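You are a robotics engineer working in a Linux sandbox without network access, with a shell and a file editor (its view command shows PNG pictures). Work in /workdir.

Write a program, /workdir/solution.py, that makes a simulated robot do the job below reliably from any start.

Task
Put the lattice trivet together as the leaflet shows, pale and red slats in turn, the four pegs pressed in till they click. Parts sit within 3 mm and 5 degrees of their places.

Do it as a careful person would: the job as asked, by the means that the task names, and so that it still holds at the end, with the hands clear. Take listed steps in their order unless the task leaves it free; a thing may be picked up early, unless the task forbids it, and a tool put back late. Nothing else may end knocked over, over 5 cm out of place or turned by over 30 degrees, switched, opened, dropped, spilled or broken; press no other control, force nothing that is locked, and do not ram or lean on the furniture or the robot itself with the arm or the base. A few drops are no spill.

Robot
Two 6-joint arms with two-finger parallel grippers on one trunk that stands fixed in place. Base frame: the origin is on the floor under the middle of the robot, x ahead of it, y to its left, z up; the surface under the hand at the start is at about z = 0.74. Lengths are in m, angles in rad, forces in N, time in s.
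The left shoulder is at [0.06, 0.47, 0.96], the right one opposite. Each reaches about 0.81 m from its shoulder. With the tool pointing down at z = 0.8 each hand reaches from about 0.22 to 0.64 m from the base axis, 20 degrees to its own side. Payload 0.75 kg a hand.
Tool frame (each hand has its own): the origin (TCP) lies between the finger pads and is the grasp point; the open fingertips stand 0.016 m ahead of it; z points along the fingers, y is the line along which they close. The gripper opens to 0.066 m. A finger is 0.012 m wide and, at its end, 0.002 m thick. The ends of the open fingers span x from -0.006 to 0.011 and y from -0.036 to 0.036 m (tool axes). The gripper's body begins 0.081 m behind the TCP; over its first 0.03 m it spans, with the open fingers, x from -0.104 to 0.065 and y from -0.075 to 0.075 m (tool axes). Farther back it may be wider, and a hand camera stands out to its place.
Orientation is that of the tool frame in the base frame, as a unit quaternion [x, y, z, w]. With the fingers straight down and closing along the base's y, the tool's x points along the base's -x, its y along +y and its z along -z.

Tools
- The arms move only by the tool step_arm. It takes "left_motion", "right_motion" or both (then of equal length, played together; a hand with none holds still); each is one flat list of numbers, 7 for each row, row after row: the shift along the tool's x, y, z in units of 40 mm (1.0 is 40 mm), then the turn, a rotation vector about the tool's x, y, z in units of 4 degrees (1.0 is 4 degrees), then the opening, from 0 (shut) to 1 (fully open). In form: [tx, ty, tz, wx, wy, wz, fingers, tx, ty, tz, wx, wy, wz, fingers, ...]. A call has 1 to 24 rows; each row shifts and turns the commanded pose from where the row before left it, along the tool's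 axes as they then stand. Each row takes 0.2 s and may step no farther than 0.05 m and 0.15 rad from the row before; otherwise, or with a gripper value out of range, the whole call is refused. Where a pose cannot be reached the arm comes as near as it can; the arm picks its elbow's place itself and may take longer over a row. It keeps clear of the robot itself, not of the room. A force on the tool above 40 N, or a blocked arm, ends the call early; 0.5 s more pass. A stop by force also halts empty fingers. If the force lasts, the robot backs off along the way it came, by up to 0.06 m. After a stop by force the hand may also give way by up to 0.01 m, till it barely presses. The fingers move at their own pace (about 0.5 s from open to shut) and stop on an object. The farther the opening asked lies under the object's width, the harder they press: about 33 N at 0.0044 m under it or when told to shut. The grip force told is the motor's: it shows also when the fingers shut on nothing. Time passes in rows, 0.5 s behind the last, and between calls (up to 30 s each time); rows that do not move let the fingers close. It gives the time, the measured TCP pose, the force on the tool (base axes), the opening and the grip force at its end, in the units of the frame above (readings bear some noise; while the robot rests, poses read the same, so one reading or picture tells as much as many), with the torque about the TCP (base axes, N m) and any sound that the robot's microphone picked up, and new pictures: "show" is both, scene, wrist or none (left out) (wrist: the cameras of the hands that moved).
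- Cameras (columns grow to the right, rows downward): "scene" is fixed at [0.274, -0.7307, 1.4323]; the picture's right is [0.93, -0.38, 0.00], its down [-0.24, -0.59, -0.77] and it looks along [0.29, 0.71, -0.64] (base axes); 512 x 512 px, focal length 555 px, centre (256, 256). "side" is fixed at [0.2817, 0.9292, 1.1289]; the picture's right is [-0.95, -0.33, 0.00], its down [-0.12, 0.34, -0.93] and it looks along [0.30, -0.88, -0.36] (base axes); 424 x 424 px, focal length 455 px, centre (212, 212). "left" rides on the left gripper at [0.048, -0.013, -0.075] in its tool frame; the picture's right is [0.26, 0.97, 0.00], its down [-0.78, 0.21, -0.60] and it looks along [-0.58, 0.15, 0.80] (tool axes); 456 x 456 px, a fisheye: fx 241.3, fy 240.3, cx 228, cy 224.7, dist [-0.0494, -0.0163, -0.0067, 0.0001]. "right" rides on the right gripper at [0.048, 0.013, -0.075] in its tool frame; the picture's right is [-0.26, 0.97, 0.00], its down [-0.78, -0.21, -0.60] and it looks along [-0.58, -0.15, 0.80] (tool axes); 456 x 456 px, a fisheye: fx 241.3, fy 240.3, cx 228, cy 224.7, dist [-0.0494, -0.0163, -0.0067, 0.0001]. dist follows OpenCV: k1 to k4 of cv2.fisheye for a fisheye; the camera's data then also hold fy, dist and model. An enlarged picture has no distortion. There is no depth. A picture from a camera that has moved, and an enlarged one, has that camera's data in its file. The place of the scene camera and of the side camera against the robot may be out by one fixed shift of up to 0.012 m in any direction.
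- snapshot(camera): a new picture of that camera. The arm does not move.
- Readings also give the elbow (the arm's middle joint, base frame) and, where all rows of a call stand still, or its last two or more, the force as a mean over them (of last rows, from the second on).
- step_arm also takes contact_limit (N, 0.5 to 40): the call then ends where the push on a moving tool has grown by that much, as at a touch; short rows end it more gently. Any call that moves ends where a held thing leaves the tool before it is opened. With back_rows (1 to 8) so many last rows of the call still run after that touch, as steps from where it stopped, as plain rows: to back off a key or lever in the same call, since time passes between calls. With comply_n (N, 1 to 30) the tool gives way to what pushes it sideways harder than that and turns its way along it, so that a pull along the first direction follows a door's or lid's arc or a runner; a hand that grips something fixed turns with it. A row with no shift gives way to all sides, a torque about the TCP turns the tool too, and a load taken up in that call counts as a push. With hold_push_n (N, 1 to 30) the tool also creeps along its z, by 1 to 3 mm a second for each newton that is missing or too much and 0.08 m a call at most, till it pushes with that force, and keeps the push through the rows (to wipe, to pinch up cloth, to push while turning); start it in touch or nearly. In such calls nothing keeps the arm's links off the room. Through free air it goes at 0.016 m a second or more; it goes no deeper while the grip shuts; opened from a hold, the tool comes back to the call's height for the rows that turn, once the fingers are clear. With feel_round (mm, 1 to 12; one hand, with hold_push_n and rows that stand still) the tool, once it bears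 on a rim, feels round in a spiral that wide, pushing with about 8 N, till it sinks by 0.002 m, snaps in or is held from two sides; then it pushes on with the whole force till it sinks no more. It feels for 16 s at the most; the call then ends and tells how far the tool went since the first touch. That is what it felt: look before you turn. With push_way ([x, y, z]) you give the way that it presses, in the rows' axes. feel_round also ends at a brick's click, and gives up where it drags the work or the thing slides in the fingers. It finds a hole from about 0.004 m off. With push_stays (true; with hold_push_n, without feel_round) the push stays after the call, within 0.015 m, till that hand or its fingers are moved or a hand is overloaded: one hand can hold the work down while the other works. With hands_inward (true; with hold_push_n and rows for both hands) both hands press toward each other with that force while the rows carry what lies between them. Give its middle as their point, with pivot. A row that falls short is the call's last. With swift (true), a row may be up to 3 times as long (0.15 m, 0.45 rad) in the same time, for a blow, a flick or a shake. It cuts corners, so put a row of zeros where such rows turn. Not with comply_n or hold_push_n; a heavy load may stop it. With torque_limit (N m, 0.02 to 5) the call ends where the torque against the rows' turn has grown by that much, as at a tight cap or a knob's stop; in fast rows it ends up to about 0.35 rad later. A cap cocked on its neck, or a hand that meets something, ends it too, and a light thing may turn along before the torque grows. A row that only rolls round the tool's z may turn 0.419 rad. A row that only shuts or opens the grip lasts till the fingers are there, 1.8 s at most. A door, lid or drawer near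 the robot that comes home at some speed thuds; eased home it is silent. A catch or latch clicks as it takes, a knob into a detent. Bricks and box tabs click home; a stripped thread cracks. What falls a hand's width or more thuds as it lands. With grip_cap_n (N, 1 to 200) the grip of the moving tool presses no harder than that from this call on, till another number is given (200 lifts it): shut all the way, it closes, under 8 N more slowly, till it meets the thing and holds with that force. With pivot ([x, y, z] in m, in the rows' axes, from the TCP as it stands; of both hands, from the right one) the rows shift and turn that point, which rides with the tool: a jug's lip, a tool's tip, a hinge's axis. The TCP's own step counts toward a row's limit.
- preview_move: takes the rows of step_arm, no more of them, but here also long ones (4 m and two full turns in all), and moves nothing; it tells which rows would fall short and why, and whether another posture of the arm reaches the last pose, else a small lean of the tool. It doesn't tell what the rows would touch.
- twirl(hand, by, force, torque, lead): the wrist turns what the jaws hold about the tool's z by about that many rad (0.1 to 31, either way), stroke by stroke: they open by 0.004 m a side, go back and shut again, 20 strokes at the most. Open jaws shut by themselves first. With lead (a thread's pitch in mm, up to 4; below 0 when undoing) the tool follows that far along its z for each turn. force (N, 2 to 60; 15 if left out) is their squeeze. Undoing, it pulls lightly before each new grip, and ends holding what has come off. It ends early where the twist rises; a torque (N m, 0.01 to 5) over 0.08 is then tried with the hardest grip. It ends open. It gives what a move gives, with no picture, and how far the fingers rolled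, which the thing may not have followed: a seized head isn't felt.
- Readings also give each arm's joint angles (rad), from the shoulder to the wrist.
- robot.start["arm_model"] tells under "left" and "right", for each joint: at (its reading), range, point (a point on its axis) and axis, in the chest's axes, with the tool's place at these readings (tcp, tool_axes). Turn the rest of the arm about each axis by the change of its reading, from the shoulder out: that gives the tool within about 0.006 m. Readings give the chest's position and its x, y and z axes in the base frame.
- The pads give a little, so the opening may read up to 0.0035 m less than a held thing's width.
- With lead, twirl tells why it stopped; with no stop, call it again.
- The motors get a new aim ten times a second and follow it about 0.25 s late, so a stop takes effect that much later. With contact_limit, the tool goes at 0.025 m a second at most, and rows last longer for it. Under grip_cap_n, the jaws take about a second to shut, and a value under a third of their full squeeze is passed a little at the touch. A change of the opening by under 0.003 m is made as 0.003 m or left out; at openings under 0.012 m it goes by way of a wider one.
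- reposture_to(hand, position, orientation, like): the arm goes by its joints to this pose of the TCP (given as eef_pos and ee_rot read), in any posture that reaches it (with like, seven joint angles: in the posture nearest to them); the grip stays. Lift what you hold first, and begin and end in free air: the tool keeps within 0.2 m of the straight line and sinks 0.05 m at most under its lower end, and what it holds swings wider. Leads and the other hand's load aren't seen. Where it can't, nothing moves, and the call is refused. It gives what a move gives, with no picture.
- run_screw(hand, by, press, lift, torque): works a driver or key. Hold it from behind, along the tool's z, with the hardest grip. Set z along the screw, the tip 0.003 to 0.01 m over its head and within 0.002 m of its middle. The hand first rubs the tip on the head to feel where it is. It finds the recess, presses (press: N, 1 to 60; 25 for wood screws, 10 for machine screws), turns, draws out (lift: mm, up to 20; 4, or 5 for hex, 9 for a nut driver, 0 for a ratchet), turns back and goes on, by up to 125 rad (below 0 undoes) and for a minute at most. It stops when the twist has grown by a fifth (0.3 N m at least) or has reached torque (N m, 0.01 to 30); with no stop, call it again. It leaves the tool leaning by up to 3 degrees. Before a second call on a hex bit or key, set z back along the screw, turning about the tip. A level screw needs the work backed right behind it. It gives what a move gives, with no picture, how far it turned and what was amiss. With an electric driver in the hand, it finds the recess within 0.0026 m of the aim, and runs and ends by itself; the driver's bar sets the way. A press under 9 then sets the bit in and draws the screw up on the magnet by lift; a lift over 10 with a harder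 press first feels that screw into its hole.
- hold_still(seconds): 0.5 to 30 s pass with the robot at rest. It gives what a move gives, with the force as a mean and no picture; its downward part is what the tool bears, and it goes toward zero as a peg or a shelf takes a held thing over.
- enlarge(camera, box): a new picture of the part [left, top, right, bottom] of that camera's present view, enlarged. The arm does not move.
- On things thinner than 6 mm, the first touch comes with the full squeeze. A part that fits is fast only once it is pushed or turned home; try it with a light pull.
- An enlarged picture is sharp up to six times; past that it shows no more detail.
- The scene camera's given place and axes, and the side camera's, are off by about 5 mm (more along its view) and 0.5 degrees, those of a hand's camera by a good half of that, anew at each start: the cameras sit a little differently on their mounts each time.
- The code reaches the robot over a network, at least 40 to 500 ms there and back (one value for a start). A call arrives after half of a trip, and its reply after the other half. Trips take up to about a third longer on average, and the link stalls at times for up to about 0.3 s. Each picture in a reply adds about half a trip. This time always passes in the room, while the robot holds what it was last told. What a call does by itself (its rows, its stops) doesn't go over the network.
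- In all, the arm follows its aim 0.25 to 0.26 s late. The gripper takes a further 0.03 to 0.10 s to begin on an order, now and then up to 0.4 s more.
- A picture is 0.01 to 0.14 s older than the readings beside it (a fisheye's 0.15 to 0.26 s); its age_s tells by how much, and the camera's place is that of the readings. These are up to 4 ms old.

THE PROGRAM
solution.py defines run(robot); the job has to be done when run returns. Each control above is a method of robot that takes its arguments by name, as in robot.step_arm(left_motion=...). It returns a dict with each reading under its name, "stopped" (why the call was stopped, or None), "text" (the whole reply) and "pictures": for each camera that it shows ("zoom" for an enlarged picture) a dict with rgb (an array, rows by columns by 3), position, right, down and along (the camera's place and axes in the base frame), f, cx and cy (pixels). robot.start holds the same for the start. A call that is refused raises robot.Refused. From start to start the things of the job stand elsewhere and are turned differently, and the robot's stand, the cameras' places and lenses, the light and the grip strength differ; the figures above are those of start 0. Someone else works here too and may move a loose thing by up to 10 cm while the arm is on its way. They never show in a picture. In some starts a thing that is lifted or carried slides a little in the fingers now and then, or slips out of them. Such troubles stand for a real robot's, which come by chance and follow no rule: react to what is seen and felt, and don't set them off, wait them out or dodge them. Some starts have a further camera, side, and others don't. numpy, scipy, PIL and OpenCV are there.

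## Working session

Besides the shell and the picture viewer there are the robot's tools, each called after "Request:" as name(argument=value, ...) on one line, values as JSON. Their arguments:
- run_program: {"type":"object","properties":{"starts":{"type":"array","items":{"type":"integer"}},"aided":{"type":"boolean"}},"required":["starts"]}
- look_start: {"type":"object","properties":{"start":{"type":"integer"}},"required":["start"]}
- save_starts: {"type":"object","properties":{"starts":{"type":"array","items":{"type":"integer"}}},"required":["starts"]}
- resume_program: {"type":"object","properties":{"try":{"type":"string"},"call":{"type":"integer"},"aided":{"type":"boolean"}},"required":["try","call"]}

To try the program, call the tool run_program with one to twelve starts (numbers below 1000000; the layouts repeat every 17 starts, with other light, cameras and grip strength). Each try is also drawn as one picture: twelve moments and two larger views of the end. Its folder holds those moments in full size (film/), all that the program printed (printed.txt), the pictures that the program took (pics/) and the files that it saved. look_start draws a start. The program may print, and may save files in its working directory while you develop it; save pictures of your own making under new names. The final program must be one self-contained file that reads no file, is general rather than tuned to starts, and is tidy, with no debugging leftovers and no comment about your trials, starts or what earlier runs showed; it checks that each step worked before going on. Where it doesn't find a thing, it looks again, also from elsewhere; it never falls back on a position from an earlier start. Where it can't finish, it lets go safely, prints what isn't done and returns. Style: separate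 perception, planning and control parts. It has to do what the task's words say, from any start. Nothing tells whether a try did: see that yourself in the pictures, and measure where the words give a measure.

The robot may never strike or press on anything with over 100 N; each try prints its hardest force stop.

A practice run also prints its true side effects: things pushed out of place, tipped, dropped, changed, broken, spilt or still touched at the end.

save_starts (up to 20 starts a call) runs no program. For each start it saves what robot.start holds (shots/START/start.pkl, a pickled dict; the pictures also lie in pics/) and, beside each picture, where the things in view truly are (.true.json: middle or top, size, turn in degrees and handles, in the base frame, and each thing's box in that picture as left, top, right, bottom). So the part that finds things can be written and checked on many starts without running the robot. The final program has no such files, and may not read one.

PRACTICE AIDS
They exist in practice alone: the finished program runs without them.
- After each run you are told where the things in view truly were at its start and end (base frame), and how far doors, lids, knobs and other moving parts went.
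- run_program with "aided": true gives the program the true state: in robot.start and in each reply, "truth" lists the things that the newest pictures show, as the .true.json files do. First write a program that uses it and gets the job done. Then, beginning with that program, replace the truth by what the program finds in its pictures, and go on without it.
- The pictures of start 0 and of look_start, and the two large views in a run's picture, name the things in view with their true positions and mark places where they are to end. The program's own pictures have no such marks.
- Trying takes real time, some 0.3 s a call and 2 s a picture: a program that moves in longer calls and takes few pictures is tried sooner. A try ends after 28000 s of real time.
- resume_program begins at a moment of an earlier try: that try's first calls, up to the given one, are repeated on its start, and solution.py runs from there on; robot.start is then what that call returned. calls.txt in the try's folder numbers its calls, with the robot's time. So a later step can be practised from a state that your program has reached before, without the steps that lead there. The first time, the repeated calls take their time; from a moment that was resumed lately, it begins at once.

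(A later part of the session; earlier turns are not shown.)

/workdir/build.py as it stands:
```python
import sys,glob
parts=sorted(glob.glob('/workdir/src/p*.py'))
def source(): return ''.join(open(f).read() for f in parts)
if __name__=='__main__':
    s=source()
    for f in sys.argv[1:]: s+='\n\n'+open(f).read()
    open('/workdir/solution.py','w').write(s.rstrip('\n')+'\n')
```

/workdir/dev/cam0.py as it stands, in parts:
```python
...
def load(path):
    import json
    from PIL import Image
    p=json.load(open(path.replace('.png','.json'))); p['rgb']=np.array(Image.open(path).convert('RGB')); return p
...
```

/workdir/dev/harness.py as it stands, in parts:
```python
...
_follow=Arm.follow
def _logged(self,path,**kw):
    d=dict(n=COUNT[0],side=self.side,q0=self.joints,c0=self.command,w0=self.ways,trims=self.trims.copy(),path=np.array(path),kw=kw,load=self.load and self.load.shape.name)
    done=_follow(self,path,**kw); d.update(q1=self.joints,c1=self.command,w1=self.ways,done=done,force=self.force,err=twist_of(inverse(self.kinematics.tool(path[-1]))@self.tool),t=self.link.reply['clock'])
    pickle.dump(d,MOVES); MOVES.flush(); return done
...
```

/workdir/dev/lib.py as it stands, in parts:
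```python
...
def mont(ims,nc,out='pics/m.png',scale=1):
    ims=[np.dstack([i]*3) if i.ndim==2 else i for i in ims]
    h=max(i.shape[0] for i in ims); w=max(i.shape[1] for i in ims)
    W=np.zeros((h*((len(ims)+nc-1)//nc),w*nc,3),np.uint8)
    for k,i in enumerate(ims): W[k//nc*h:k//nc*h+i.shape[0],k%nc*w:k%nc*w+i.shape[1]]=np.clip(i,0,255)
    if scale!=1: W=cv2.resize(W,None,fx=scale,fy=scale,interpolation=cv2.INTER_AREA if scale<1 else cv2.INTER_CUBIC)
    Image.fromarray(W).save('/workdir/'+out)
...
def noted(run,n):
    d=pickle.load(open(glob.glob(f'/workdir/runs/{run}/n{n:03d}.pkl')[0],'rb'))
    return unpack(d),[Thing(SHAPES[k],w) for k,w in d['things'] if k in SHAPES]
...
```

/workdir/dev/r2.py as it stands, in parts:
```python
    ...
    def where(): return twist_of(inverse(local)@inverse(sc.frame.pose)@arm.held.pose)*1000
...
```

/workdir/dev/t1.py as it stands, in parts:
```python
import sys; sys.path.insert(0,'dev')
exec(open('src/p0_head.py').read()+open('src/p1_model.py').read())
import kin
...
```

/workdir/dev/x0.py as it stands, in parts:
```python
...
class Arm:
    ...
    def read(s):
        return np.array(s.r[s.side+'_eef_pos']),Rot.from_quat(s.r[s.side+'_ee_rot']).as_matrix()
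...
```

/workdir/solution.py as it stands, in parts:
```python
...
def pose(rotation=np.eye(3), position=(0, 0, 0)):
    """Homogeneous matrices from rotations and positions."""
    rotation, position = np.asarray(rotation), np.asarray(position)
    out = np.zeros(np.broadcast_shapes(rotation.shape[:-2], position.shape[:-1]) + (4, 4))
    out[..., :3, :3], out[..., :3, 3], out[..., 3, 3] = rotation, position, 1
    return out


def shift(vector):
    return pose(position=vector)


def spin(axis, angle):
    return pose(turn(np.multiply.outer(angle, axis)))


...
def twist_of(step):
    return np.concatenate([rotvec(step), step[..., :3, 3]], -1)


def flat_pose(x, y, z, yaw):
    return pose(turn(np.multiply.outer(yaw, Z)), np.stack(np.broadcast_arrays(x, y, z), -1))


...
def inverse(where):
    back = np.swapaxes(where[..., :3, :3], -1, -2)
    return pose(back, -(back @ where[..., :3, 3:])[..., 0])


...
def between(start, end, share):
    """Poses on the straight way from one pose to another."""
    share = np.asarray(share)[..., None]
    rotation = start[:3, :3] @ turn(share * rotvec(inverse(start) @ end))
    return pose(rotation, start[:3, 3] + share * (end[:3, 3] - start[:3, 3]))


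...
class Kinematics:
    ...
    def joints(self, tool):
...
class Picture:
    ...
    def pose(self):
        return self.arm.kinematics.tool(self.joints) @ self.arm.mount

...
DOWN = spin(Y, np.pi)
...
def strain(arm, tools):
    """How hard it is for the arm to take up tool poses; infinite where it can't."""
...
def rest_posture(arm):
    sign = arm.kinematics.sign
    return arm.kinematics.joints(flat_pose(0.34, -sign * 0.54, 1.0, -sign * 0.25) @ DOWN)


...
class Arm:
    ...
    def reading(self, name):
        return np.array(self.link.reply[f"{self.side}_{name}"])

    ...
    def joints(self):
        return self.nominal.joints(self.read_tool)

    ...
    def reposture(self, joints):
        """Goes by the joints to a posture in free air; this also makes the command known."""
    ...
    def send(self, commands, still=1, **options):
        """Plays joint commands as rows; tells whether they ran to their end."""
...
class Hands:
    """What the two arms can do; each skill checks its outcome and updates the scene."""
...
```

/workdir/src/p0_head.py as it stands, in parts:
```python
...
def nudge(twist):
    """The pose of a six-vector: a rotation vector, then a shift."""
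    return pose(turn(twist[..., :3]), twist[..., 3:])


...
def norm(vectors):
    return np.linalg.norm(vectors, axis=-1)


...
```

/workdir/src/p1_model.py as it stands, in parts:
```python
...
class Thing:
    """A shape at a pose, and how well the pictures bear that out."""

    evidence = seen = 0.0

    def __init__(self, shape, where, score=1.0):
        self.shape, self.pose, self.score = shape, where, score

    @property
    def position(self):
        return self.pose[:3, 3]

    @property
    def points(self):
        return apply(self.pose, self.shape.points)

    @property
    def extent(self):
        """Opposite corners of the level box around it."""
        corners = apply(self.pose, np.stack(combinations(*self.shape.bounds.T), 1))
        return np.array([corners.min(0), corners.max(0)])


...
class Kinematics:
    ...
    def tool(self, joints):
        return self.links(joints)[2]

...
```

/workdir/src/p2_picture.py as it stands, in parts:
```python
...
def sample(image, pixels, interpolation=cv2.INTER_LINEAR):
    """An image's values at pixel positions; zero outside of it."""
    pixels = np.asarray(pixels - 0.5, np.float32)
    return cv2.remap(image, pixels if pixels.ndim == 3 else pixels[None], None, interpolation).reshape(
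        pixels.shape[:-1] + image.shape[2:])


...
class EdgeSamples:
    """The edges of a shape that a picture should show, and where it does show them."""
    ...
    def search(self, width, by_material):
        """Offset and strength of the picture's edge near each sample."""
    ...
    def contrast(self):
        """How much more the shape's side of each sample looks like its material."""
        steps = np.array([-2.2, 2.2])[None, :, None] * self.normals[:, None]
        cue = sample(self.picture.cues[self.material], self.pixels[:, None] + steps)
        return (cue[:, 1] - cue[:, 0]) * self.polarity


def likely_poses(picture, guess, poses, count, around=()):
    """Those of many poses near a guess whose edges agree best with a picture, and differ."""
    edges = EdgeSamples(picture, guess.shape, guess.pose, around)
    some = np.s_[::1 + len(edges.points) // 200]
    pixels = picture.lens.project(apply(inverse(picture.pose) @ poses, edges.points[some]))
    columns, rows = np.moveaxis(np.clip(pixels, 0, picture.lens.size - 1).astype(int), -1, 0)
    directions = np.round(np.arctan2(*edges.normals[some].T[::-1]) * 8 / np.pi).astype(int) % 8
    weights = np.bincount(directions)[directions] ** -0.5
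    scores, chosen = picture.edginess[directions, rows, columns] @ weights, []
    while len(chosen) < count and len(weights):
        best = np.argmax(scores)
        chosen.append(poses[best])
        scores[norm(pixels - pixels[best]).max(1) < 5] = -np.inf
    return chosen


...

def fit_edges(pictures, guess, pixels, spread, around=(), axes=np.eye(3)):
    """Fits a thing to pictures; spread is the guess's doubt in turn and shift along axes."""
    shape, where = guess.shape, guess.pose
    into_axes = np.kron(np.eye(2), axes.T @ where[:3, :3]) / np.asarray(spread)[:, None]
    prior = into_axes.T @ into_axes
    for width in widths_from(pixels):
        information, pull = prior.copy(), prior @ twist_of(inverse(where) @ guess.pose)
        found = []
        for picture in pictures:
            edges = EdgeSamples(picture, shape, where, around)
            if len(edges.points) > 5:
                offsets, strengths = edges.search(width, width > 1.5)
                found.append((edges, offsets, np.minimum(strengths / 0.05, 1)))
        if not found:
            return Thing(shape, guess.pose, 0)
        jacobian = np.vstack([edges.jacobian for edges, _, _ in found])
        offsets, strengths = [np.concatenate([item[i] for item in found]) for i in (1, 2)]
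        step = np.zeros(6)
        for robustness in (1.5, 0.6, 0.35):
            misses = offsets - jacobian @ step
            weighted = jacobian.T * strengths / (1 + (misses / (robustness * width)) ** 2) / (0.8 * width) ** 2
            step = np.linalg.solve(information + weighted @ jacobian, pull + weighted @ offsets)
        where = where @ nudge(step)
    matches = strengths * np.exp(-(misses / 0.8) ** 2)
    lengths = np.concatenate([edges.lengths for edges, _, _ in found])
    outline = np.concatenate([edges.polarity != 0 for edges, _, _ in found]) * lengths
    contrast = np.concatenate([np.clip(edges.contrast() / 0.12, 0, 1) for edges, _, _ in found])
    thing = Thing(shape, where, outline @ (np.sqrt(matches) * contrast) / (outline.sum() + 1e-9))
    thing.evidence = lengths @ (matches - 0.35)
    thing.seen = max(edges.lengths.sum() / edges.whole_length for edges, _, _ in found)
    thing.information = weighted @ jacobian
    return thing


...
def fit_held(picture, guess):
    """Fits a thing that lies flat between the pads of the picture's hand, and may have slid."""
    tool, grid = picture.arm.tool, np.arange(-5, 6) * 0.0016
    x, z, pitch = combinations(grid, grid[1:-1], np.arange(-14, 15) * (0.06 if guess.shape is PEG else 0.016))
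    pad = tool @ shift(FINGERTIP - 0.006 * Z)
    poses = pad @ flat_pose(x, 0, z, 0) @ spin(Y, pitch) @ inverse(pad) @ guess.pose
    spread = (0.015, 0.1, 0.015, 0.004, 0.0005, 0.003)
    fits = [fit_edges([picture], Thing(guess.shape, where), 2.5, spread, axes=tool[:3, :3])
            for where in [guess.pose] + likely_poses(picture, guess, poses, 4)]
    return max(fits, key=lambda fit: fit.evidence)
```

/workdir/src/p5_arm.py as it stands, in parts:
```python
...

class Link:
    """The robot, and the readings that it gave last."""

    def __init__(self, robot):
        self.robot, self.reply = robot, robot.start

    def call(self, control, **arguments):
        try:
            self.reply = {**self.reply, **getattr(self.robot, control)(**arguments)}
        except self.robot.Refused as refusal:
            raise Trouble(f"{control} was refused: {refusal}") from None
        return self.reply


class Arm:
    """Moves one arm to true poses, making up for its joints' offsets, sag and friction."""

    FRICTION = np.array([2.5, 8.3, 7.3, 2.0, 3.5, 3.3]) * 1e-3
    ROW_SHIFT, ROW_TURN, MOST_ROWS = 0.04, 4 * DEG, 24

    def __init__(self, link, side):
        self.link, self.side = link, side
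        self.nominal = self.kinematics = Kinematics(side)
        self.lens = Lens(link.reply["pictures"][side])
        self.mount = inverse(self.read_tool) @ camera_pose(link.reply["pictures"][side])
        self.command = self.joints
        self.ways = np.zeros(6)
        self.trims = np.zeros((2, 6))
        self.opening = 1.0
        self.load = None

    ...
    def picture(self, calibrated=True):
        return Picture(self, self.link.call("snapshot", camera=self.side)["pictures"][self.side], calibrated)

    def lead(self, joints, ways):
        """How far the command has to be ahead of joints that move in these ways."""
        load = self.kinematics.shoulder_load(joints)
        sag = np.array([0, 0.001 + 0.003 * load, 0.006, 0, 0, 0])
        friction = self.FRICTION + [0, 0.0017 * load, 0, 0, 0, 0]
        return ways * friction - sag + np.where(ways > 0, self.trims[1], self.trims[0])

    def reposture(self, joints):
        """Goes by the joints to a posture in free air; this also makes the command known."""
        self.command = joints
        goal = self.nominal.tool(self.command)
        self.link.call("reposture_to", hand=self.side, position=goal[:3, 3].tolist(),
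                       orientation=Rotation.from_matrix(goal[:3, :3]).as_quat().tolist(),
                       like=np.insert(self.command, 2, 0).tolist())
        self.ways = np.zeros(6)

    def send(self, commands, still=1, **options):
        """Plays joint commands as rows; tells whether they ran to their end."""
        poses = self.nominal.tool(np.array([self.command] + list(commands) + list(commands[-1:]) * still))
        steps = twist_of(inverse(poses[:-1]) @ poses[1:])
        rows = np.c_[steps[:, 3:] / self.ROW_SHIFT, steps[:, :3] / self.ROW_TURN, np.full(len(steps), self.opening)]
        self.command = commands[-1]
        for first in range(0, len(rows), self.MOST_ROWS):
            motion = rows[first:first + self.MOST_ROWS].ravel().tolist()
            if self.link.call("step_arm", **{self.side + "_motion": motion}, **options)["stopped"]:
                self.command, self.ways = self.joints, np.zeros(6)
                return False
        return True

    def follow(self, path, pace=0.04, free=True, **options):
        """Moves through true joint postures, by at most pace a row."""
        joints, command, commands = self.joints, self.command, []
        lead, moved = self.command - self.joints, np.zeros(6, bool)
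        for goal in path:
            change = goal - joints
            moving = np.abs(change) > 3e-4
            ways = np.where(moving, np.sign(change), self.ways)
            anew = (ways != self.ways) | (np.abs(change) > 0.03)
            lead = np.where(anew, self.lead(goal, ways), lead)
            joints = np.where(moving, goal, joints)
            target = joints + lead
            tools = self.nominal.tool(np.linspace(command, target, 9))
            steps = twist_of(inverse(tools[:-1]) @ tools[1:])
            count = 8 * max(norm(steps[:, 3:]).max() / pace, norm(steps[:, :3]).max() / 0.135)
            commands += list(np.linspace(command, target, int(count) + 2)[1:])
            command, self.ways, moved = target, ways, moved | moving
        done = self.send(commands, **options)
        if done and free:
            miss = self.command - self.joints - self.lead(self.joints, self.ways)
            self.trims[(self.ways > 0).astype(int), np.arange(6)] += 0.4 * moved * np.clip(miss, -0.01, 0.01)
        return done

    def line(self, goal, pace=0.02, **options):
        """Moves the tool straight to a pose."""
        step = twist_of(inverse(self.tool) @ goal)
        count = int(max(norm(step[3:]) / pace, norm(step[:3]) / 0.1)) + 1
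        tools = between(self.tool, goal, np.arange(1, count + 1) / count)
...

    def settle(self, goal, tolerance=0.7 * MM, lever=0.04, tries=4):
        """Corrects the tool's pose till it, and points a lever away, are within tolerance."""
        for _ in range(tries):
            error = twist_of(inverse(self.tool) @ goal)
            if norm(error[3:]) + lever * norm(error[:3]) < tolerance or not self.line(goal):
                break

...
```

```bash
cd /workdir/dev; cat > m3.py <<'EOF'
from lib import *
np.set_printoptions(precision=1)
L=pickle.load(open(glob.glob('/workdir/runs/'+sys.argv[1]+'/log.pkl')[0],'rb'))
I=lambda v:' '.join(f'{x*1000:3.0f}' for x in v)
for i,l in enumerate(L):
    if i<36 or i>60: print(l[0][0],l[4],'|',I(l[1]),'| pose',I(l[2]),'| read',I(l[5]),'|',(l[7]-L[0][7])*1000,l[3].round().astype(int))
EOF
python3 m3.py 021_start1
```

```text
h 4.9 |   0   0   0   0   0   0 | pose  -3   9   9  -1   7   7 | read  -3   9   7   0   9   5 | [0. 0. 0.] [-6  9  1]
h 6.0 |   0   0   0   0   0   0 | pose  -3  11   7  -1   9   6 | read  -3   9   7   0   9   5 | [ 0.1 -0.3  0.1] [-6  8  1]
h 7.2 |   0   0   0   0   0   0 | pose  -3  11   5  -1  10   6 | read  -3   9   6   0   9   5 | [ 0.2 -0.4  0.4] [-6  7  1]
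h 8.3 |   0   0   0   0   0   0 | pose  -3  11   4   1  10   5 | read  -2  11   6   0   9   5 | [ 0.3 -0.7  0.5] [-5  6  1]
h 9.4 |   0   0   0   0   0   0 | pose  -3  10   6   0   7   6 | read  -2  11   4   0   9   5 | [ 0.3 -0.9  0.5] [-5  5  0]
h 10.6 |   0   0   0   0   0   0 | pose  -2  12   4   0   8   6 | read  -2  11   4   0   9   5 | [ 0.4 -1.2  0.4] [-4  5  1]
h 11.7 |   0   0   0   0   0   0 | pose  -2  12   3   0   9   6 | read  -2  11   4   0   9   5 | [ 0.4 -1.4  0.4] [-3  5  1]
h 12.8 |   0   0   0   0   0   0 | pose  -2  13   2   0   9   6 | read  -2  11   2   0   7   5 | [ 0.4 -1.5  0.4] [-3  4  0]
h 13.9 |   0   0   0   0   0   0 | pose  -2  11   5   1   4   6 | read  -2  13   2   0   7   5 | [ 0.4 -1.7  0.3] [-4  4  1]
h 15.1 |   0   0   0   0   0   0 | pose  -2  12   4   1   4   6 | read  -2  13   2   0   7   5 | [ 0.5 -1.8  0.1] [-3  4  0]
h 16.2 |   0   0   0   0   0   0 | pose  -2  12   4   1   5   6 | read  -2  13   2   0   7   5 | [ 0.5 -1.9  0.1] [-3  2  1]
h 17.3 |   0   0   0   0   0   0 | pose  -2  13   3   1   5   6 | read  -2  13   0   0   7   5 | [ 0.5 -2.   0. ] [-2  4  1]
z 18.2 |   0   0   0   0   0   0 | pose  -2  13   3   1   5   6 | read  -2  13   0   0   7   5 | [ 0.5 -2.  -0.1] [-2  4  2]
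z 19.0 |   0   0   0   0   0   0 | pose  -2  13   3   1   5   5 | read  -2  13   0   0   7   5 | [ 0.5 -2.1 -0.1] [-2  3  1]
z 19.9 |   0   0   0   0   0   0 | pose  -2  13   2   1   5   5 | read  -2  15   0   2   7   5 | [ 0.5 -2.2 -0.2] [-3  3  0]
z 20.7 |   0   0   0   0   0   0 | pose  -2  14   2   1   5   5 | read  -2  15   0   2   7   5 | [ 0.5 -2.2 -0.3] [-3  4  1]
z 21.5 |   0   0   0   0   0   0 | pose  -2  14   2   1   5   5 | read  -2  15   0   2   7   5 | [ 0.5 -2.2 -0.3] [-2  3  1]
z 22.4 |   0   0   0   0   0   0 | pose  -2  14   2   1   5   5 | read  -2  15   0   2   7   5 | [ 0.5 -2.3 -0.4] [-2  2  0]
z 23.2 |   0   0   0   0   0   0 | pose  -1  13   3   1   4   6 | read  -2  15   0   2   7   5 | [ 0.1 -2.4 -0.5] [-2  4  0]
z 24.1 |   0   0   0   0   0   0 | pose  -1  14   3   1   4   6 | read  -2  15   0   2   7   5 | [ 0.1 -2.5 -0.6] [-1  2  2]
z 24.9 |   0   0   0   0   0   0 | pose  -1  14   3   1   4   6 | read  -2  15   0   2   7   5 | [ 0.  -2.5 -0.6] [-1  2  1]
z 25.7 |   0   0   0   0   0   0 | pose  -1  14   4   1   3   6 | read  -2  15   0   2   7   5 | [ 0.  -2.5 -0.7] [-1  2  1]
z 26.6 |   0   0   0   0   0   0 | pose  -1  14   4   1   3   6 | read  -2  15   0   2   7   5 | [ 0.  -2.5 -0.8] [-1  2  1]
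z 27.4 |   0   0   0   0   0   0 | pose  -0  14   3   1   3   6 | read  -0  16   0   2   7   5 | [ 0.  -2.6 -0.9] [-1  4  0]
r 28.2 |   1   2   2   1   1   1 | pose  -0  14   8  -0  -4   6 | read  -0  16   6   2   0   5 | [ 0.1 -2.4 -2.3] [ 3 -4  2]
r 29.1 |   1   5   4   2   2   2 | pose  -1  16   8   1   1   1 | read  -0  16   7   2   2  -0 | [-0.7 -1.7 -3. ] [-4  4  1]
r 29.9 |   2   7   6   2   3   3 | pose  -0  15  10   1   0   3 | read  -0  16   7   2   2   2 | [-1.  -1.7 -3.2] [ 3 -3  1]
r 30.8 |   3  10   8   3   4   4 | pose  -1  17  15   3   4   3 | read  -0  16  14   0   4   2 | [-2.7  0.1 -5.5] [-4  6  1]
r 31.6 |   4  12  10   4   5   5 | pose   2  18  15  -1   5   6 | read   2  18  14   2   5   4 | [-3.4 -0.1 -6.1] [ 2 -2  1]
r 32.4 |   4  15  12   4   6   6 | pose   3  18  19  -1   1   8 | read   2  18  18   2   4   4 | [-4.2 -0.3 -7.2] [ 3 -2  3]
r 33.3 |   5  17  14   5   7   7 | pose   4  25  17   1   7   7 | read   4  23  18   0   7   5 | [ -5.4   0.5 -10.2] [0 1 1]
r 34.1 |   6  20  16   6   8   8 | pose   5  26  19   2   5   9 | read   5  23  21   3   4   7 | [ -6.6   0.1 -11.6] [ 1 -1  2]
r 35.0 |   7  22  18   7   9   9 | pose   5  28  22   9   6   7 | read   5  29  23   9   7   5 | [ -8.3   0.4 -13.5] [0 0 2]
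r 35.8 |   7  25  20   8  10  10 | pose   5  32  25   9  10   6 | read   5  34  21   9  12   5 | [ -9.6   2.2 -16.5] [-4  4  1]
r 36.9 |   8  27  22   8  11  11 | pose   5  33  26   9   9   6 | read   5  34  23   9  11   5 | [ -9.7   2.2 -17. ] [ 2 -2  2]
r 37.8 |   9  30  24   9  12  12 | pose   7  37  28   7  15   8 | read   7  37  27   9  16   7 | [-11.7   3.8 -19.6] [-4  6  0]
r 59.9 |   1   5   4   2   2   2 | pose   4  55   5   1  12   5 | read   4  55   4   2  12   4 | [ -6.3   1.5 -23. ] [ 0  0 -3]
r 60.8 |   1   2   2   1   1   1 | pose   3  53   7   2   9   2 | read   4  55   4   2  11   2 | [ -6.    1.4 -22.6] [ 0 -1 -3]
r 61.6 |   0   0   0   0   0   0 | pose   3  48   6   2  -1   2 | read   4  48   4   2   2   2 | [ -4.2  -0.9 -19.5] [ 8 -9 -2]
h 62.7 |   0   0   0   0   0   0 | pose   3  47   6   2  -0   2 | read   4  48   4   2   0  -0 | [ -4.   -0.7 -19.2] [  8 -10  -1]
h 63.8 |   0   0   0   0   0   0 | pose   3  47   6   2   0   2 | read   4  46   6   2   0  -0 | [ -3.9  -0.6 -19. ] [ 6 -9 -2]
h 65.0 |   0   0   0   0   0   0 | pose   3  45   8   0  -2   2 | read   2  46   6   2   0  -0 | [ -3.9  -0.6 -18.7] [ 5 -9 -2]
h 66.1 |   0   0   0   0   0   0 | pose   2  45   7   3  -0   0 | read   2  44   6   2   0  -0 | [ -3.8  -0.5 -18.5] [ 6 -7 -2]
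h 67.2 |   0   0   0   0   0   0 | pose   2  45   7   3   0   0 | read   2  44   7   2   0  -0 | [ -3.8  -0.5 -18.3] [ 6 -7 -2]
h 68.4 |   0   0   0   0   0   0 | pose   2  44   6   3   1   1 | read   2  44   7   2   0  -0 | [ -3.9  -0.6 -17.8] [ 5 -6 -2]
h 69.5 |   0   0   0   0   0   0 | pose   2  43   9   2  -1   1 | read   2  43   7   2   0  -0 | [ -3.9  -0.6 -17.6] [ 4 -7 -2]
h 70.6 |   0   0   0   0   0   0 | pose   2  42   8   2  -1   1 | read   2  43   7   2   0  -0 | [ -3.8  -0.5 -17.4] [ 5 -6 -1]
h 71.7 |   0   0   0   0   0   0 | pose   2  43   7   2   0   1 | read   2  43   7   3   0  -0 | [ -3.5  -0.5 -17.3] [ 4 -5 -3]
h 72.9 |   0   0   0   0   0   0 | pose   1  43   6   2   1   0 | read   2  41   9   3   0  -0 | [ -3.4  -0.5 -17.1] [ 4 -6 -2]
h 74.1 |   0   0   0   0   0   0 | pose   1  41  10   3  -3  -0 | read   2  41   9   3   0  -0 | [ -3.3  -0.5 -16.8] [ 4 -6 -1]
h 75.2 |   0   0   0   0   0   0 | pose   2  40  10   1  -1   3 | read   2  41   9   3  -2  -0 | [ -3.5  -0.3 -16.3] [ 4 -5 -1]
```

```bash
cd /workdir; cat > dev/r5.py <<'EOF'
def run(robot):
    h=Hands(robot); a,b=h.arms; L=[]
    b.reposture(rest_posture(b))
    for R in (.42,.53):
      T=flat_pose(.06+R*.63,.47-R*.777,.85,-.7)@DOWN; K=a.kinematics
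      a.reposture(K.joints(shift(.04*Z)@T))
      def path(z0,z1,n): return list(K.joints(shift(np.outer(np.linspace(z0,z1,n+1)[1:],Z))@T))
      for mode,cs,still,kw in (('fast',path(.04,0,1),1,{}),('mid',path(.04,0,4),1,{}),('slow',path(.04,0,20),1,{}),('ease',path(.04,.004,3)+path(.004,.001,2)+path(.001,0,4),1,{}),('still',path(.04,0,2),10,{}),('cl',path(.04,0,2),1,dict(contact_limit=20))):
        for k in range(10):
            a.send(path(0,.04,1),still=0); ok=a.send(cs,still=still,**kw)
            L.append((R,mode,ok,a.joints-a.command,twist_of(inverse(T)@a.tool),a.force,a.reading('torque')))
    pickle.dump(L,open('log.pkl','wb'))
EOF
python3 build.py dev/harness.py dev/r5.py; python3 -m py_compile solution.py
```

```text
(no output)
```

Request:
run_program(starts=[1])

```text
start 1: the program ran to its end; ended at 419 s after 243 calls; force stops 0; side effects: none; picture: runs/022_start1/film.png
truly, at the start (base frame, m): trivet frame middle [0.539, -0.002, 0.752], turned 15.0 degrees; long dark runner middle [0.535, 0.201, 0.76], turned 0.0 degrees; long dark runner middle [0.535, 0.245, 0.76], turned 0.0 degrees; long dark runner middle [0.535, 0.289, 0.76], turned 0.0 degrees; pale slat middle [0.4, -0.278, 0.763], turned -95.0 degrees; red slat middle [0.537, -0.29, 0.763], turned -95.0 degrees; pale slat middle [0.446, -0.282, 0.763], turned -95.0 degrees; red slat middle [0.583, -0.295, 0.763], turned -95.0 degrees; pale slat middle [0.486, -0.351, 0.763], turned -80.0 degrees; end bar middle [0.55, 0.339, 0.756], turned -90.0 degrees; end bar middle [0.655, -0.323, 0.756], turned -30.0 degrees; brass peg middle [0.414, 0.38, 0.757], turned -107.0 degrees; brass peg middle [0.52, 0.395, 0.77], turned 90.0 degrees; brass peg middle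 [0.555, 0.448, 0.747], turned 121.0 degrees; brass peg middle [0.697, 0.379, 0.757], turned -141.0 degrees; slat board middle [0.534, -0.29, 0.745], turned -95.0 degrees
truly, at the end (base frame, m): trivet frame middle [0.539, -0.002, 0.752], turned 15.0 degrees; long dark runner middle [0.535, 0.201, 0.76], turned 0.0 degrees; long dark runner middle [0.535, 0.245, 0.76], turned 0.0 degrees; long dark runner middle [0.535, 0.289, 0.76], turned 0.0 degrees; pale slat middle [0.4, -0.278, 0.763], turned -95.0 degrees; red slat middle [0.537, -0.29, 0.763], turned -95.0 degrees; pale slat middle [0.446, -0.282, 0.763], turned -95.0 degrees; red slat middle [0.583, -0.295, 0.763], turned -95.0 degrees; pale slat middle [0.486, -0.351, 0.763], turned -80.0 degrees; end bar middle [0.55, 0.339, 0.756], turned -90.0 degrees; end bar middle [0.655, -0.323, 0.756], turned -30.0 degrees; brass peg middle [0.414, 0.38, 0.757], turned -107.0 degrees; brass peg middle [0.52, 0.395, 0.77], turned 90.0 degrees; brass peg middle [0.555, 0.448, 0.747], turned 121.0 degrees; brass peg middle [0.697, 0.379, 0.757], turned -141.0 degrees; runner board middle [0.55, 0.297, 0.759], turned -90.0 degrees
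```

```bash
cd /workdir/dev; cat > m4.py <<'EOF'
from lib import *
np.set_printoptions(precision=1)
L=pickle.load(open(glob.glob('/workdir/runs/'+sys.argv[1]+'/log.pkl')[0],'rb'))
for key in dict.fromkeys(l[:2] for l in L):
    S=[l for l in L if l[:2]==key]; q=np.array([l[3] for l in S])*1000; t=np.array([l[4] for l in S])*1000
    print(key,all(l[2] for l in S),'q',q.mean(0).round(),q.std(0),'xyz',t.mean(0)[3:],t.std(0)[3:],'rot',t.std(0)[:3])
EOF
python3 m4.py 022_start1
```

```text
(0.42, 'fast') True q [-1.  3. -5.  1.  6. -1.] [0.9 3.6 4.  0.8 3.2 2.3] xyz [-0.4  0.3  0.2] [0.9 0.4 1.3] rot [0.8 0.8 1.8]
(0.42, 'mid') True q [ 0.  3. -0.  2.  1.  1.] [0.5 2.2 3.5 0.8 2.  1.3] xyz [ 0.5 -0.4  1.1] [0.7 0.2 0.5] rot [0.8 0.3 0.8]
(0.42, 'slow') True q [-0.  2. -2.  2.  3.  0.] [0.5 1.3 1.8 0.8 1.3 1.3] xyz [ 0.4 -0.2  0.6] [0.4 0.2 0.5] rot [0.7 0.9 1. ]
(0.42, 'ease') True q [ 0.  2. -2.  2.  3.  0.] [0.4 1.2 2.4 0.3 1.7 1.4] xyz [ 0.4 -0.5  0.6] [0.6 0.2 0.7] rot [0.5 1.  1.2]
(0.42, 'still') True q [-1.  0.  2.  4.  3. -1.] [1.  2.1 3.9 0.  2.4 1.4] xyz [ 1.3 -0.2  0.4] [0.8 0.5 0.5] rot [0. 0. 1.]
(0.42, 'cl') True q [-1.  1. -2.  2.  4.  0.] [0.3 2.5 3.1 0.  2.1 0.3] xyz [ 0.3 -0.  -0.1] [0.7 0.2 0.7] rot [0. 0. 0.]
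(0.53, 'fast') True q [ 0.  5. -2.  1.  4.  2.] [0.6 2.1 6.4 0.8 3.1 1. ] xyz [ 0.9 -0.2  2.4] [1.2 0.4 1.1] rot [0.6 3.2 0.8]
(0.53, 'mid') True q [-0.  4.  1.  1.  1.  2.] [0.7 0.9 2.6 0.5 2.  0.8] xyz [0.8 0.  2.4] [0.5 0.3 0.8] rot [0.4 1.4 0. ]
(0.53, 'slow') True q [-0.  5. -0.  1.  1.  2.] [0.4 1.  2.1 0.6 1.2 0.5] xyz [ 0.7 -0.   2.6] [0.4 0.2 0.4] rot [0.4 1.1 0. ]
(0.53, 'ease') True q [-0.  6.  0.  2.  2.  1.] [0.4 1.5 3.4 0.6 2.1 0.4] xyz [1.1 0.1 3.3] [0.5 0.2 0.9] rot [0.6 1.7 0. ]
(0.53, 'still') True q [-0.  5.  1.  1.  1.  2.] [0.2 1.3 3.9 0.5 2.6 0.3] xyz [ 1.2 -0.   3. ] [0.7 0.2 0.9] rot [0.6 1.5 0. ]
(0.53, 'cl') True q [ 0.  5.  1.  1. -0.  2.] [0.9 2.3 5.7 0.7 3.4 1. ] xyz [ 1.  -0.1  3.2] [0.9 0.4 1. ] rot [0.3 2.2 0. ]
```

```bash
cd /workdir; python3 - <<'EOF'
import cv2,numpy as np
ims=[cv2.imread(f'runs/018_start1/n0{k}.png')[60:760,150:760] for k in (32,33,40)]
cv2.imwrite('pics/m.png',cv2.resize(np.hstack(ims),None,fx=.8,fy=.8,interpolation=cv2.INTER_AREA))
EOF
```

```text
(no output)
```

View /workdir/pics/m.png

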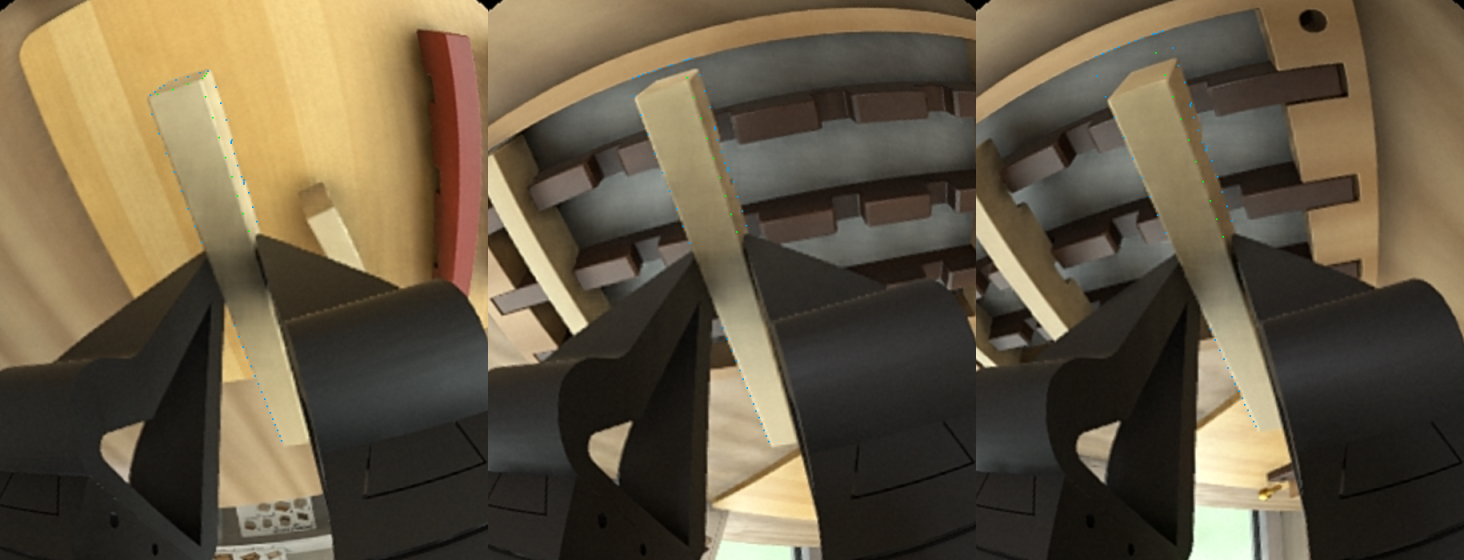

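```bash
cd /workdir; python3 - <<'EOF'
import re
p='src/p2_picture.py'; s=open(p).read()
s=s.replace('''        return (cue[:, 1] - cue[:, 0]) * self.polarity

''','''        return (cue[:, 1] - cue[:, 0]) * self.polarity

    def purity(self):
        """How well the hue on the shape's side of each sample agrees with that of the others."""
        colours = sample(self.picture.log, self.pixels + 2.5 * self.polarity[:, None] * self.normals)
        hues = colours - colours.mean(1, keepdims=True)
        return 1 / (1 + (norm(hues - np.median(hues, 0)) / 0.11) ** 4)

    def directions(self):
        """Which of eight directions each sample's normal has, and weights that favour the rare ones."""
        directions = np.round(np.arctan2(*self.normals.T[::-1]) * 8 / np.pi).astype(int) % 8
        return directions, np.bincount(directions)[directions] ** -0.5

''')
s=s.replace('''    directions = np.round(np.arctan2(*edges.normals[some].T[::-1]) * 8 / np.pi).astype(int) % 8
    weights = np.bincount(directions)[directions] ** -0.5
''','''    directions, weights = [values[some] for values in edges.directions()]
''')
s=s.replace('around=(), axes=np.eye(3)):','around=(), axes=np.eye(3), by_material=True):')
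s=s.replace('edges.search(width, width > 1.5)','edges.search(width, by_material and width > 1.5)')
s=s.replace('''    thing.evidence = lengths @ (matches - 0.35)
''','''    thing.evidence = lengths @ (matches - 0.35)
    weights = np.concatenate([edges.directions()[1] for edges, _, _ in found])
    thing.match = weights @ (matches * np.concatenate([edges.purity() for edges, _, _ in found])) / weights.sum()
''')
s=s.replace('''2.5, spread, axes=tool[:3, :3])''','''2.5, spread, (), tool[:3, :3], False)''')
s=s.replace('''    return max(fits, key=lambda fit: fit.evidence)
''','''    return max(fits, key=lambda fit: fit.match)
''')
open(p,'w').write(s)
p='src/p1_model.py'; s=open(p).read(); s=s.replace('evidence = seen = 0.0','evidence = match = seen = 0.0'); open(p,'w').write(s)
EOF
cd dev; cat > h1.py <<'EOF'
from lib import *
np.set_printoptions(precision=1)
rng=np.random.default_rng(0)
for run in sys.argv[1:]:
  for l in open(glob.glob(f'/workdir/runs/{run}/notes.txt')[0]):
    if ' load ' in l or ' down ' in l:
        n=int(l.split('[n')[1][:3]); p,(t,)=noted(run,n); out=[]; T=p.arm.tool
        for k in range(5):
            g=T@nudge(np.array([0,rng.uniform(-.1,.1),0,rng.uniform(-.005,.005),0,rng.uniform(-.003,.003)])*(k>0))@inverse(T)@t.pose
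            f=fit_held(p,Thing(t.shape,g)); out.append(np.r_[twist_of(inverse(t.pose)@f.pose)[[1,3,5]]*1000,f.match*100])
        out=np.array(out); print(run,n,t.shape.name,l.split()[2],np.median(out,0),'spread',np.ptp(out,axis=0))
EOF
python3 h1.py 018_start1 017_start1
```

```text
018_start1 4 runner load [ 0.7 -0.   0.1 22.7] spread [16.9  0.6  0.1  1.8]
018_start1 5 runner load [-0.5 -0.  -0.  39.2] spread [2.  0.1 0.1 0.8]
018_start1 7 runner down [ 9.4 -0.4  0.6 40.1] spread [0.2 0.  0.  0.2]
018_start1 11 runner load [ 3.5  0.1  0.1 22.8] spread [0.1 0.  0.  0.1]
018_start1 12 runner load [ 9.6 -0.2 -0.2 34. ] spread [12.4  2.8  2.1  0.8]
018_start1 14 runner down [-0.2 -0.1  0.  30.1] spread [0.7 0.  0.  1.1]
018_start1 18 runner load [ 1.8 -0.   0.1 25. ] spread [0.6 0.1 0.1 0.2]
018_start1 19 runner load [-0.8 -0.1  0.  39.1] spread [0.6 0.1 0.1 0.5]
018_start1 21 runner down [-0.2  0.  -0.  44.7] spread [1.1 0.1 0.1 0.2]
018_start1 25 pale slat load [ 7.4  0.  -0.7 77.9] spread [4.6 0.  0.4 0.2]
018_start1 26 pale slat load [ 3.3 -0.  -0.1 63.3] spread [9.8 0.1 0.7 2.7]
018_start1 28 pale slat down [-12.2   0.1  -0.8  65.6] spread [15.1  0.2  1.2  2.7]
018_start1 32 pale slat load [ 8.  -0.  -1.4 80.8] spread [3.7 0.  0.3 1.1]
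018_start1 33 pale slat load [-11.6   3.1   0.7  72.3] spread [54.6  9.8  1.7 16.8]
018_start1 35 pale slat down [ 8.5 -0.1 -0.6 85.8] spread [4.1 0.  0.4 1.1]
018_start1 39 pale slat load [ 7.2 -0.1  0.1 74.7] spread [8.5 0.1 1.3 0.2]
018_start1 40 pale slat load [-39.9   6.3  -0.4  55.3] spread [6.4 0.1 0.3 1.4]
017_start1 4 runner load [ 0.7 -0.   0.  23.8] spread [0.4 0.  0.  0.3]
017_start1 5 runner load [-0.4 -0.   0.  38. ] spread [12.2  0.9  1.2  3.4]
017_start1 7 runner down [-12.    0.8  -1.2  39.9] spread [12.8  0.9  1.3  0.4]
017_start1 11 runner load [ 1.8 -0.1  0.1 23.1] spread [1.3 0.1 0.2 0.3]
017_start1 12 runner load [-1.1 -0.1  0.  37.2] spread [6.9 0.2 0.1 3.3]
017_start1 14 runner down [ 0.5 -0.2  0.2 34.3] spread [1.2 0.  0.  0.3]
```

```bash
cd /workdir/dev; cat > h2.py <<'EOF'
from lib import *
ims=[]
for run,n in (('018_start1',33),('018_start1',40),('018_start1',4),('018_start1',12)):
    p,(t,)=noted(run,n); f=fit_held(p,t); e=EdgeSamples(p,f.shape,f.pose,()); o,s=e.search(1.2,False); m=np.minimum(s/.05,1)*np.exp(-(o/.8)**2); pu=e.purity()
    im=cv2.resize((255*(p.rgb/255.)**.7).astype(np.uint8),None,fx=2.5,fy=2.5,interpolation=cv2.INTER_CUBIC)
    for (u,v),a,b in zip(e.pixels*2.5,m,pu): cv2.circle(im,(int(u),int(v)),2,(255,0,0) if a<.5 else (0,0,255) if b<.5 else (0,255,0),-1)
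    ims.append(im[0:900,380:780]); print(m.mean(),pu.mean())
mont(ims,4,scale=.9)
EOF
python3 h2.py
```

```text
0.8498352451998493 0.87657946
0.6471333790424599 0.6986937
0.7252550397527552 0.3664295
0.7443309277958445 0.4697436
```

View /workdir/pics/m.png

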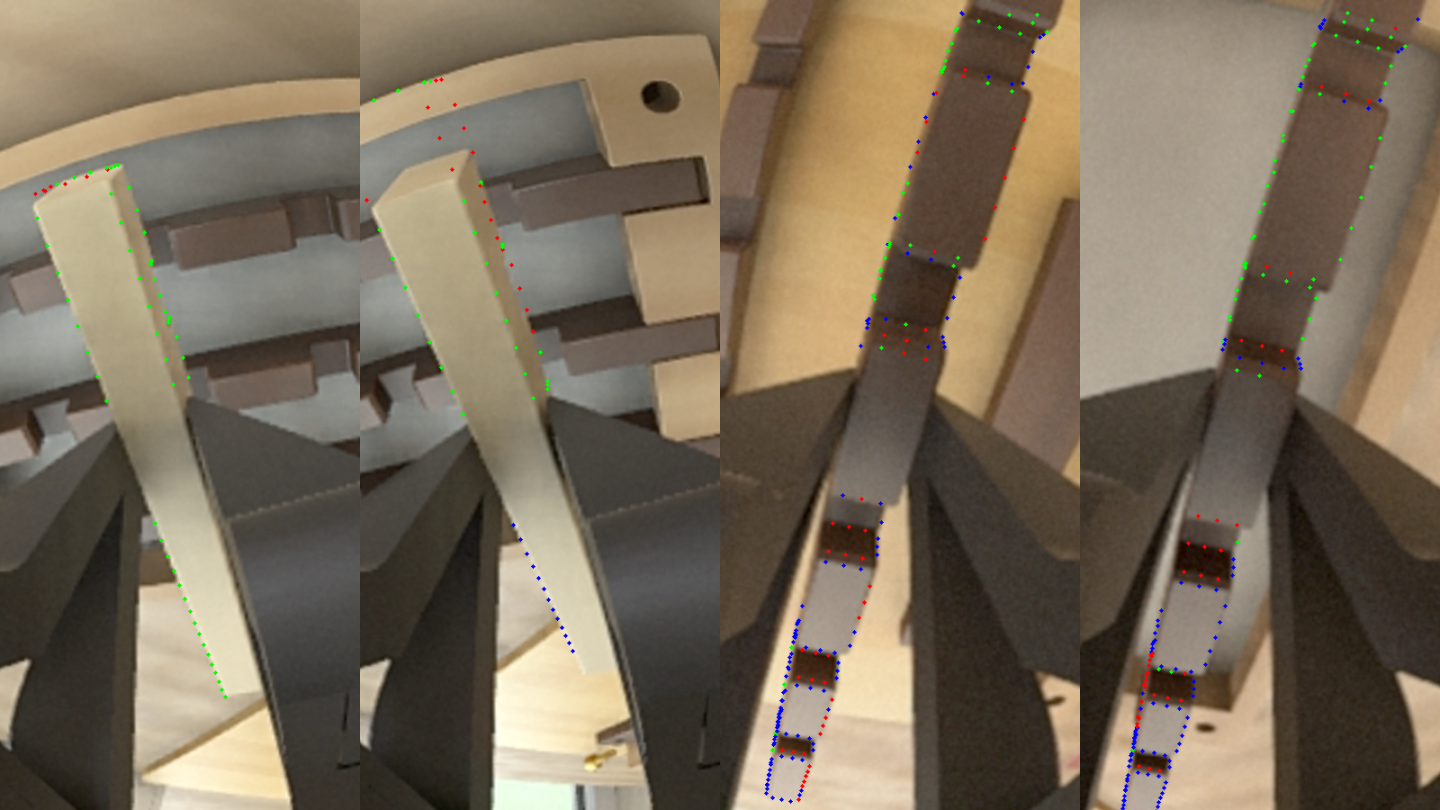

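```bash
cd /workdir/dev; cat > h1.py <<'EOF'
from lib import *
np.set_printoptions(precision=1)
rng=np.random.default_rng(0); ims=[]
for a,n in ((25,26),(32,33),(39,40),(4,5),(11,12),(18,19)):
        p0,(t,)=noted('018_start1',a); held=inverse(p0.arm.tool)@fit_held(p0,t).pose
        p,_=noted('018_start1',n); out=[]; T=p.arm.tool
        for k in range(12):
            g=T@nudge(np.array([0,rng.uniform(-.1,.1),0,rng.uniform(-.006,.006),0,rng.uniform(-.003,.003)])*(k>0))@held
            f=fit_held(p,Thing(t.shape,g)); out.append(np.r_[twist_of(inverse(T@held)@f.pose)[[1,3,5]]*1000,f.match*100])
        out=np.array(out); print(n,t.shape.name,out[0],np.median(out,0),'x',out[:,1],'m',out[:,3].round())
EOF
python3 h1.py
```

```text
26 pale slat [ 2.9 -0.3 -0.6 63.9] [ 3.1 -0.3 -0.6 63.9] x [-0.3 -0.3 -0.3 -0.3 -0.3 -0.3 -0.3 -0.3 -0.3 -0.3 -0.3 -0.3] m [64. 64. 66. 64. 64. 66. 63. 64. 66. 66. 64. 64.]
33 pale slat [-19.3  -0.5   0.9  74.8] [-13.5  -0.4   0.9  74.8] x [-0.5 -0.7 -0.3 -0.2 -0.9 -0.7 -0.3 -0.3  0.  -0.2 -0.7 -0.7] m [75. 71. 78. 80. 71. 71. 76. 79. 75. 79. 71. 71.]
40 pale slat [-2.6 -0.2 -1.2 73. ] [-0.9 -0.2 -1.  72.6] x [-0.2 -0.2 -0.2 -0.2 -0.2 -0.2 15.  -0.2 -0.2 -0.2 -0.2 -0.2] m [73. 73. 73. 73. 73. 73. 57. 72. 71. 72. 71. 73.]
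5 runner [-2.8 -0.1 -0.1 39.7] [-1.7 -0.1 -0.1 39.2] x [-0.1 -0.1 -0.1 -0.3 -0.1 -0.1 -0.1 -0.1 -0.1 -2.6 -0.1 -3.1] m [40. 39. 42. 39. 39. 39. 39. 39. 40. 42. 39. 43.]
12 runner [-3.  -0.  -0.1 33.7] [-3.  -0.  -0.1 33.6] x [-0.  -0.   1.8  0.  -0.  -0.  -4.7 -0.  -0.1 -0.  -0.   0. ] m [34. 37. 33. 33. 33. 34. 36. 34. 34. 34. 34. 33.]
19 runner [-1.  -0.1 -0.  38.9] [-1.1 -0.1 -0.  39. ] x [-0.1 -1.  -0.1 -0.1 -0.1 -0.1 -0.8 -0.1 -0.1 -0.1 -0.1 -0.1] m [39. 40. 39. 39. 39. 39. 40. 39. 39. 39. 39. 39.]
```

```bash
cd /workdir; sed -i 's|return 1 / (1 + (norm(hues - np.median(hues, 0)) / 0.11) \*\* 4)|return 1 / (1 + (norm(hues - np.median(hues, 0)) / 0.11) ** 4) if self.material == "pale" else np.ones(len(hues))|' src/p2_picture.py; cd dev; python3 h1.py
```

```text
26 pale slat [ 2.9 -0.3 -0.6 63.9] [ 3.1 -0.3 -0.6 63.9] x [-0.3 -0.3 -0.3 -0.3 -0.3 -0.3 -0.3 -0.3 -0.3 -0.3 -0.3 -0.3] m [64. 64. 66. 64. 64. 66. 63. 64. 66. 66. 64. 64.]
33 pale slat [-19.3  -0.5   0.9  74.8] [-13.5  -0.4   0.9  74.8] x [-0.5 -0.7 -0.3 -0.2 -0.9 -0.7 -0.3 -0.3  0.  -0.2 -0.7 -0.7] m [75. 71. 78. 80. 71. 71. 76. 79. 75. 79. 71. 71.]
40 pale slat [-2.6 -0.2 -1.2 73. ] [-0.9 -0.2 -1.  72.6] x [-0.2 -0.2 -0.2 -0.2 -0.2 -0.2 15.  -0.2 -0.2 -0.2 -0.2 -0.2] m [73. 73. 73. 73. 73. 73. 57. 72. 71. 72. 71. 73.]
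5 runner [-2.7 -0.1 -0.1 72.5] [-1.8 -0.1 -0.1 72.2] x [-0.1 -0.1 -0.  -0.1 -0.  -0.1 -0.1 -0.1 -0.1 -0.  -0.1 -0.1] m [72. 72. 74. 72. 72. 72. 72. 72. 72. 72. 72. 72.]
12 runner [-3.9 -0.1 -0.1 75.1] [-4.2 -0.1 -0.1 75. ] x [-0.1 -0.1 -0.1 -0.1 -0.1 -0.1 -0.1 -0.1 -0.1 -0.1 -0.1 -0.1] m [75. 75. 75. 75. 75. 75. 75. 75. 75. 75. 75. 75.]
19 runner [-1.4 -0.  -0.1 72. ] [-1.  -0.  -0.1 72. ] x [-0.  -0.  -0.  -0.  -0.   0.2 -0.  -0.  -0.1  0.1  0.  -0. ] m [72. 72. 72. 72. 72. 72. 72. 72. 72. 73. 72. 72.]
```

```bash
cd /workdir; python3 - <<'EOF'
p='src/p5_arm.py'; s=open(p).read()
a=s.index('    def send(self'); b=s.index('    def settle(')
s=s[:a]+'''    def send(self, commands, still=1, **options):
        """Plays joint commands as rows; tells whether they ran to their end."""
        poses = self.nominal.tool(np.array([self.command] + list(commands) + list(commands[-1:]) * still))
        steps = twist_of(inverse(poses[:-1]) @ poses[1:])
        rows = np.c_[steps[:, 3:] / self.ROW_SHIFT, steps[:, :3] / self.ROW_TURN, np.full(len(steps), self.opening)]
        self.command = commands[-1]
        for first in range(0, len(rows), self.MOST_ROWS):
            motion = rows[first:first + self.MOST_ROWS].ravel().tolist()
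            if self.link.call("step_arm", **{self.side + "_motion": motion}, **options)["stopped"]:
                self.ways, self.in_step = np.zeros(6), False
                self.command = self.joints + self.lead(self.joints, self.ways)
                return False
        return True

    def follow(self, path, pace=FAST, learn=False, **options):
        """Moves through true joint postures, by at most pace a row."""
        joints, command, commands = self.joints, self.command, []
        for goal in path:
            moving = np.abs(goal - joints) > np.where((goal - joints) * self.ways > 0, 0, self.SLACK)
            self.ways = np.where(moving, np.sign(goal - joints), self.ways)
            joints = np.where(moving, goal, joints)
            target = joints + self.lead(joints, self.ways)
            tools = self.nominal.tool(np.linspace(command, target, 9))
            steps = twist_of(inverse(tools[:-1]) @ tools[1:])
            count = 8 * max(norm(steps[:, 3:]).max() / pace, norm(steps[:, :3]).max() / min(0.135, 6 * pace))
            commands += list(np.linspace(command, target, int(count) + 2)[1:])
            command = target
        done = self.send(commands, **options)
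        if done and learn and self.in_step:
            self.trims[(self.ways > 0).astype(int), np.arange(6)] += 0.3 * np.clip(joints - self.joints, -0.006, 0.006)
        return done

    def line(self, goal, pace=FAST / 2, **options):
        """Moves the tool straight to a pose."""
        step = twist_of(inverse(self.tool) @ goal)
        count = int(max(norm(step[3:]) / 0.015, norm(step[:3]) / 0.1)) + 1
        tools = between(self.tool, goal, np.arange(1, count + 1) / count)
        return self.follow(self.kinematics.joints(tools), pace, **options)

'''+s[b:]
s=s.replace('class Link:','FAST, SLOW = 0.04, 0.002\n\n\nclass Link:')
s=s.replace("    ROW_SHIFT,","    SLACK = np.array([0.5, 1.5, 1.5, 1.5, 2.0, 1.5]) * 1e-3\n    ROW_SHIFT,")
s=s.replace("        self.ways = np.zeros(6)\n        self.trims","        self.ways, self.in_step = np.zeros(6), False\n        self.trims")
s=s.replace("tolist())\n        self.ways = np.zeros(6)","tolist())\n        self.ways, self.in_step = np.zeros(6), True")
open(p,'w').write(s)
p='dev/harness.py'; s=open(p).read()
s=s.replace("def _logged(self,path,**kw):","def _logged(self,path,pace=FAST,**kw):\n    kw['pace']=pace")
open(p,'w').write(s)
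EOF
cat > dev/r5.py <<'EOF'
def run(robot):
    h=Hands(robot); rng=np.random.default_rng(int(h.arms[0].joints[0]*1e4)%1000)
    for a in h.arms: a.reposture(rest_posture(a))
    for a in h.arms:
        K=a.kinematics; n=0
        while n<9:
            R=rng.uniform(.3,.64); az=rng.uniform(0,.9)*K.sign
            T=flat_pose(.06+R*np.cos(az),K.shoulder[1]+R*np.sin(az),.87,az)@spin(Y,-rng.uniform(0,.7)*(R>.5 or rng.random()<.4))@spin(X,rng.normal()*.2)@spin(Z,rng.uniform(-2,2))@DOWN
            if not np.isfinite(strain(a,T[None])[0]) or T[0,3]>.66: continue
            n+=1; a.follow([K.joints(shift(.02*Z)@T)])
            for k in range(7):
                goal=shift(np.r_[rng.normal(size=2)*.004,(.0,-.015,-.03,0,-.02,.01,-.01)[k]])@T
                if np.isfinite(strain(a,goal[None])[0]): a.line(goal,SLOW)
        a.follow([rest_posture(a)])
EOF
python3 build.py dev/harness.py dev/r5.py; python3 -m py_compile solution.py
```

```text
(no output)
```

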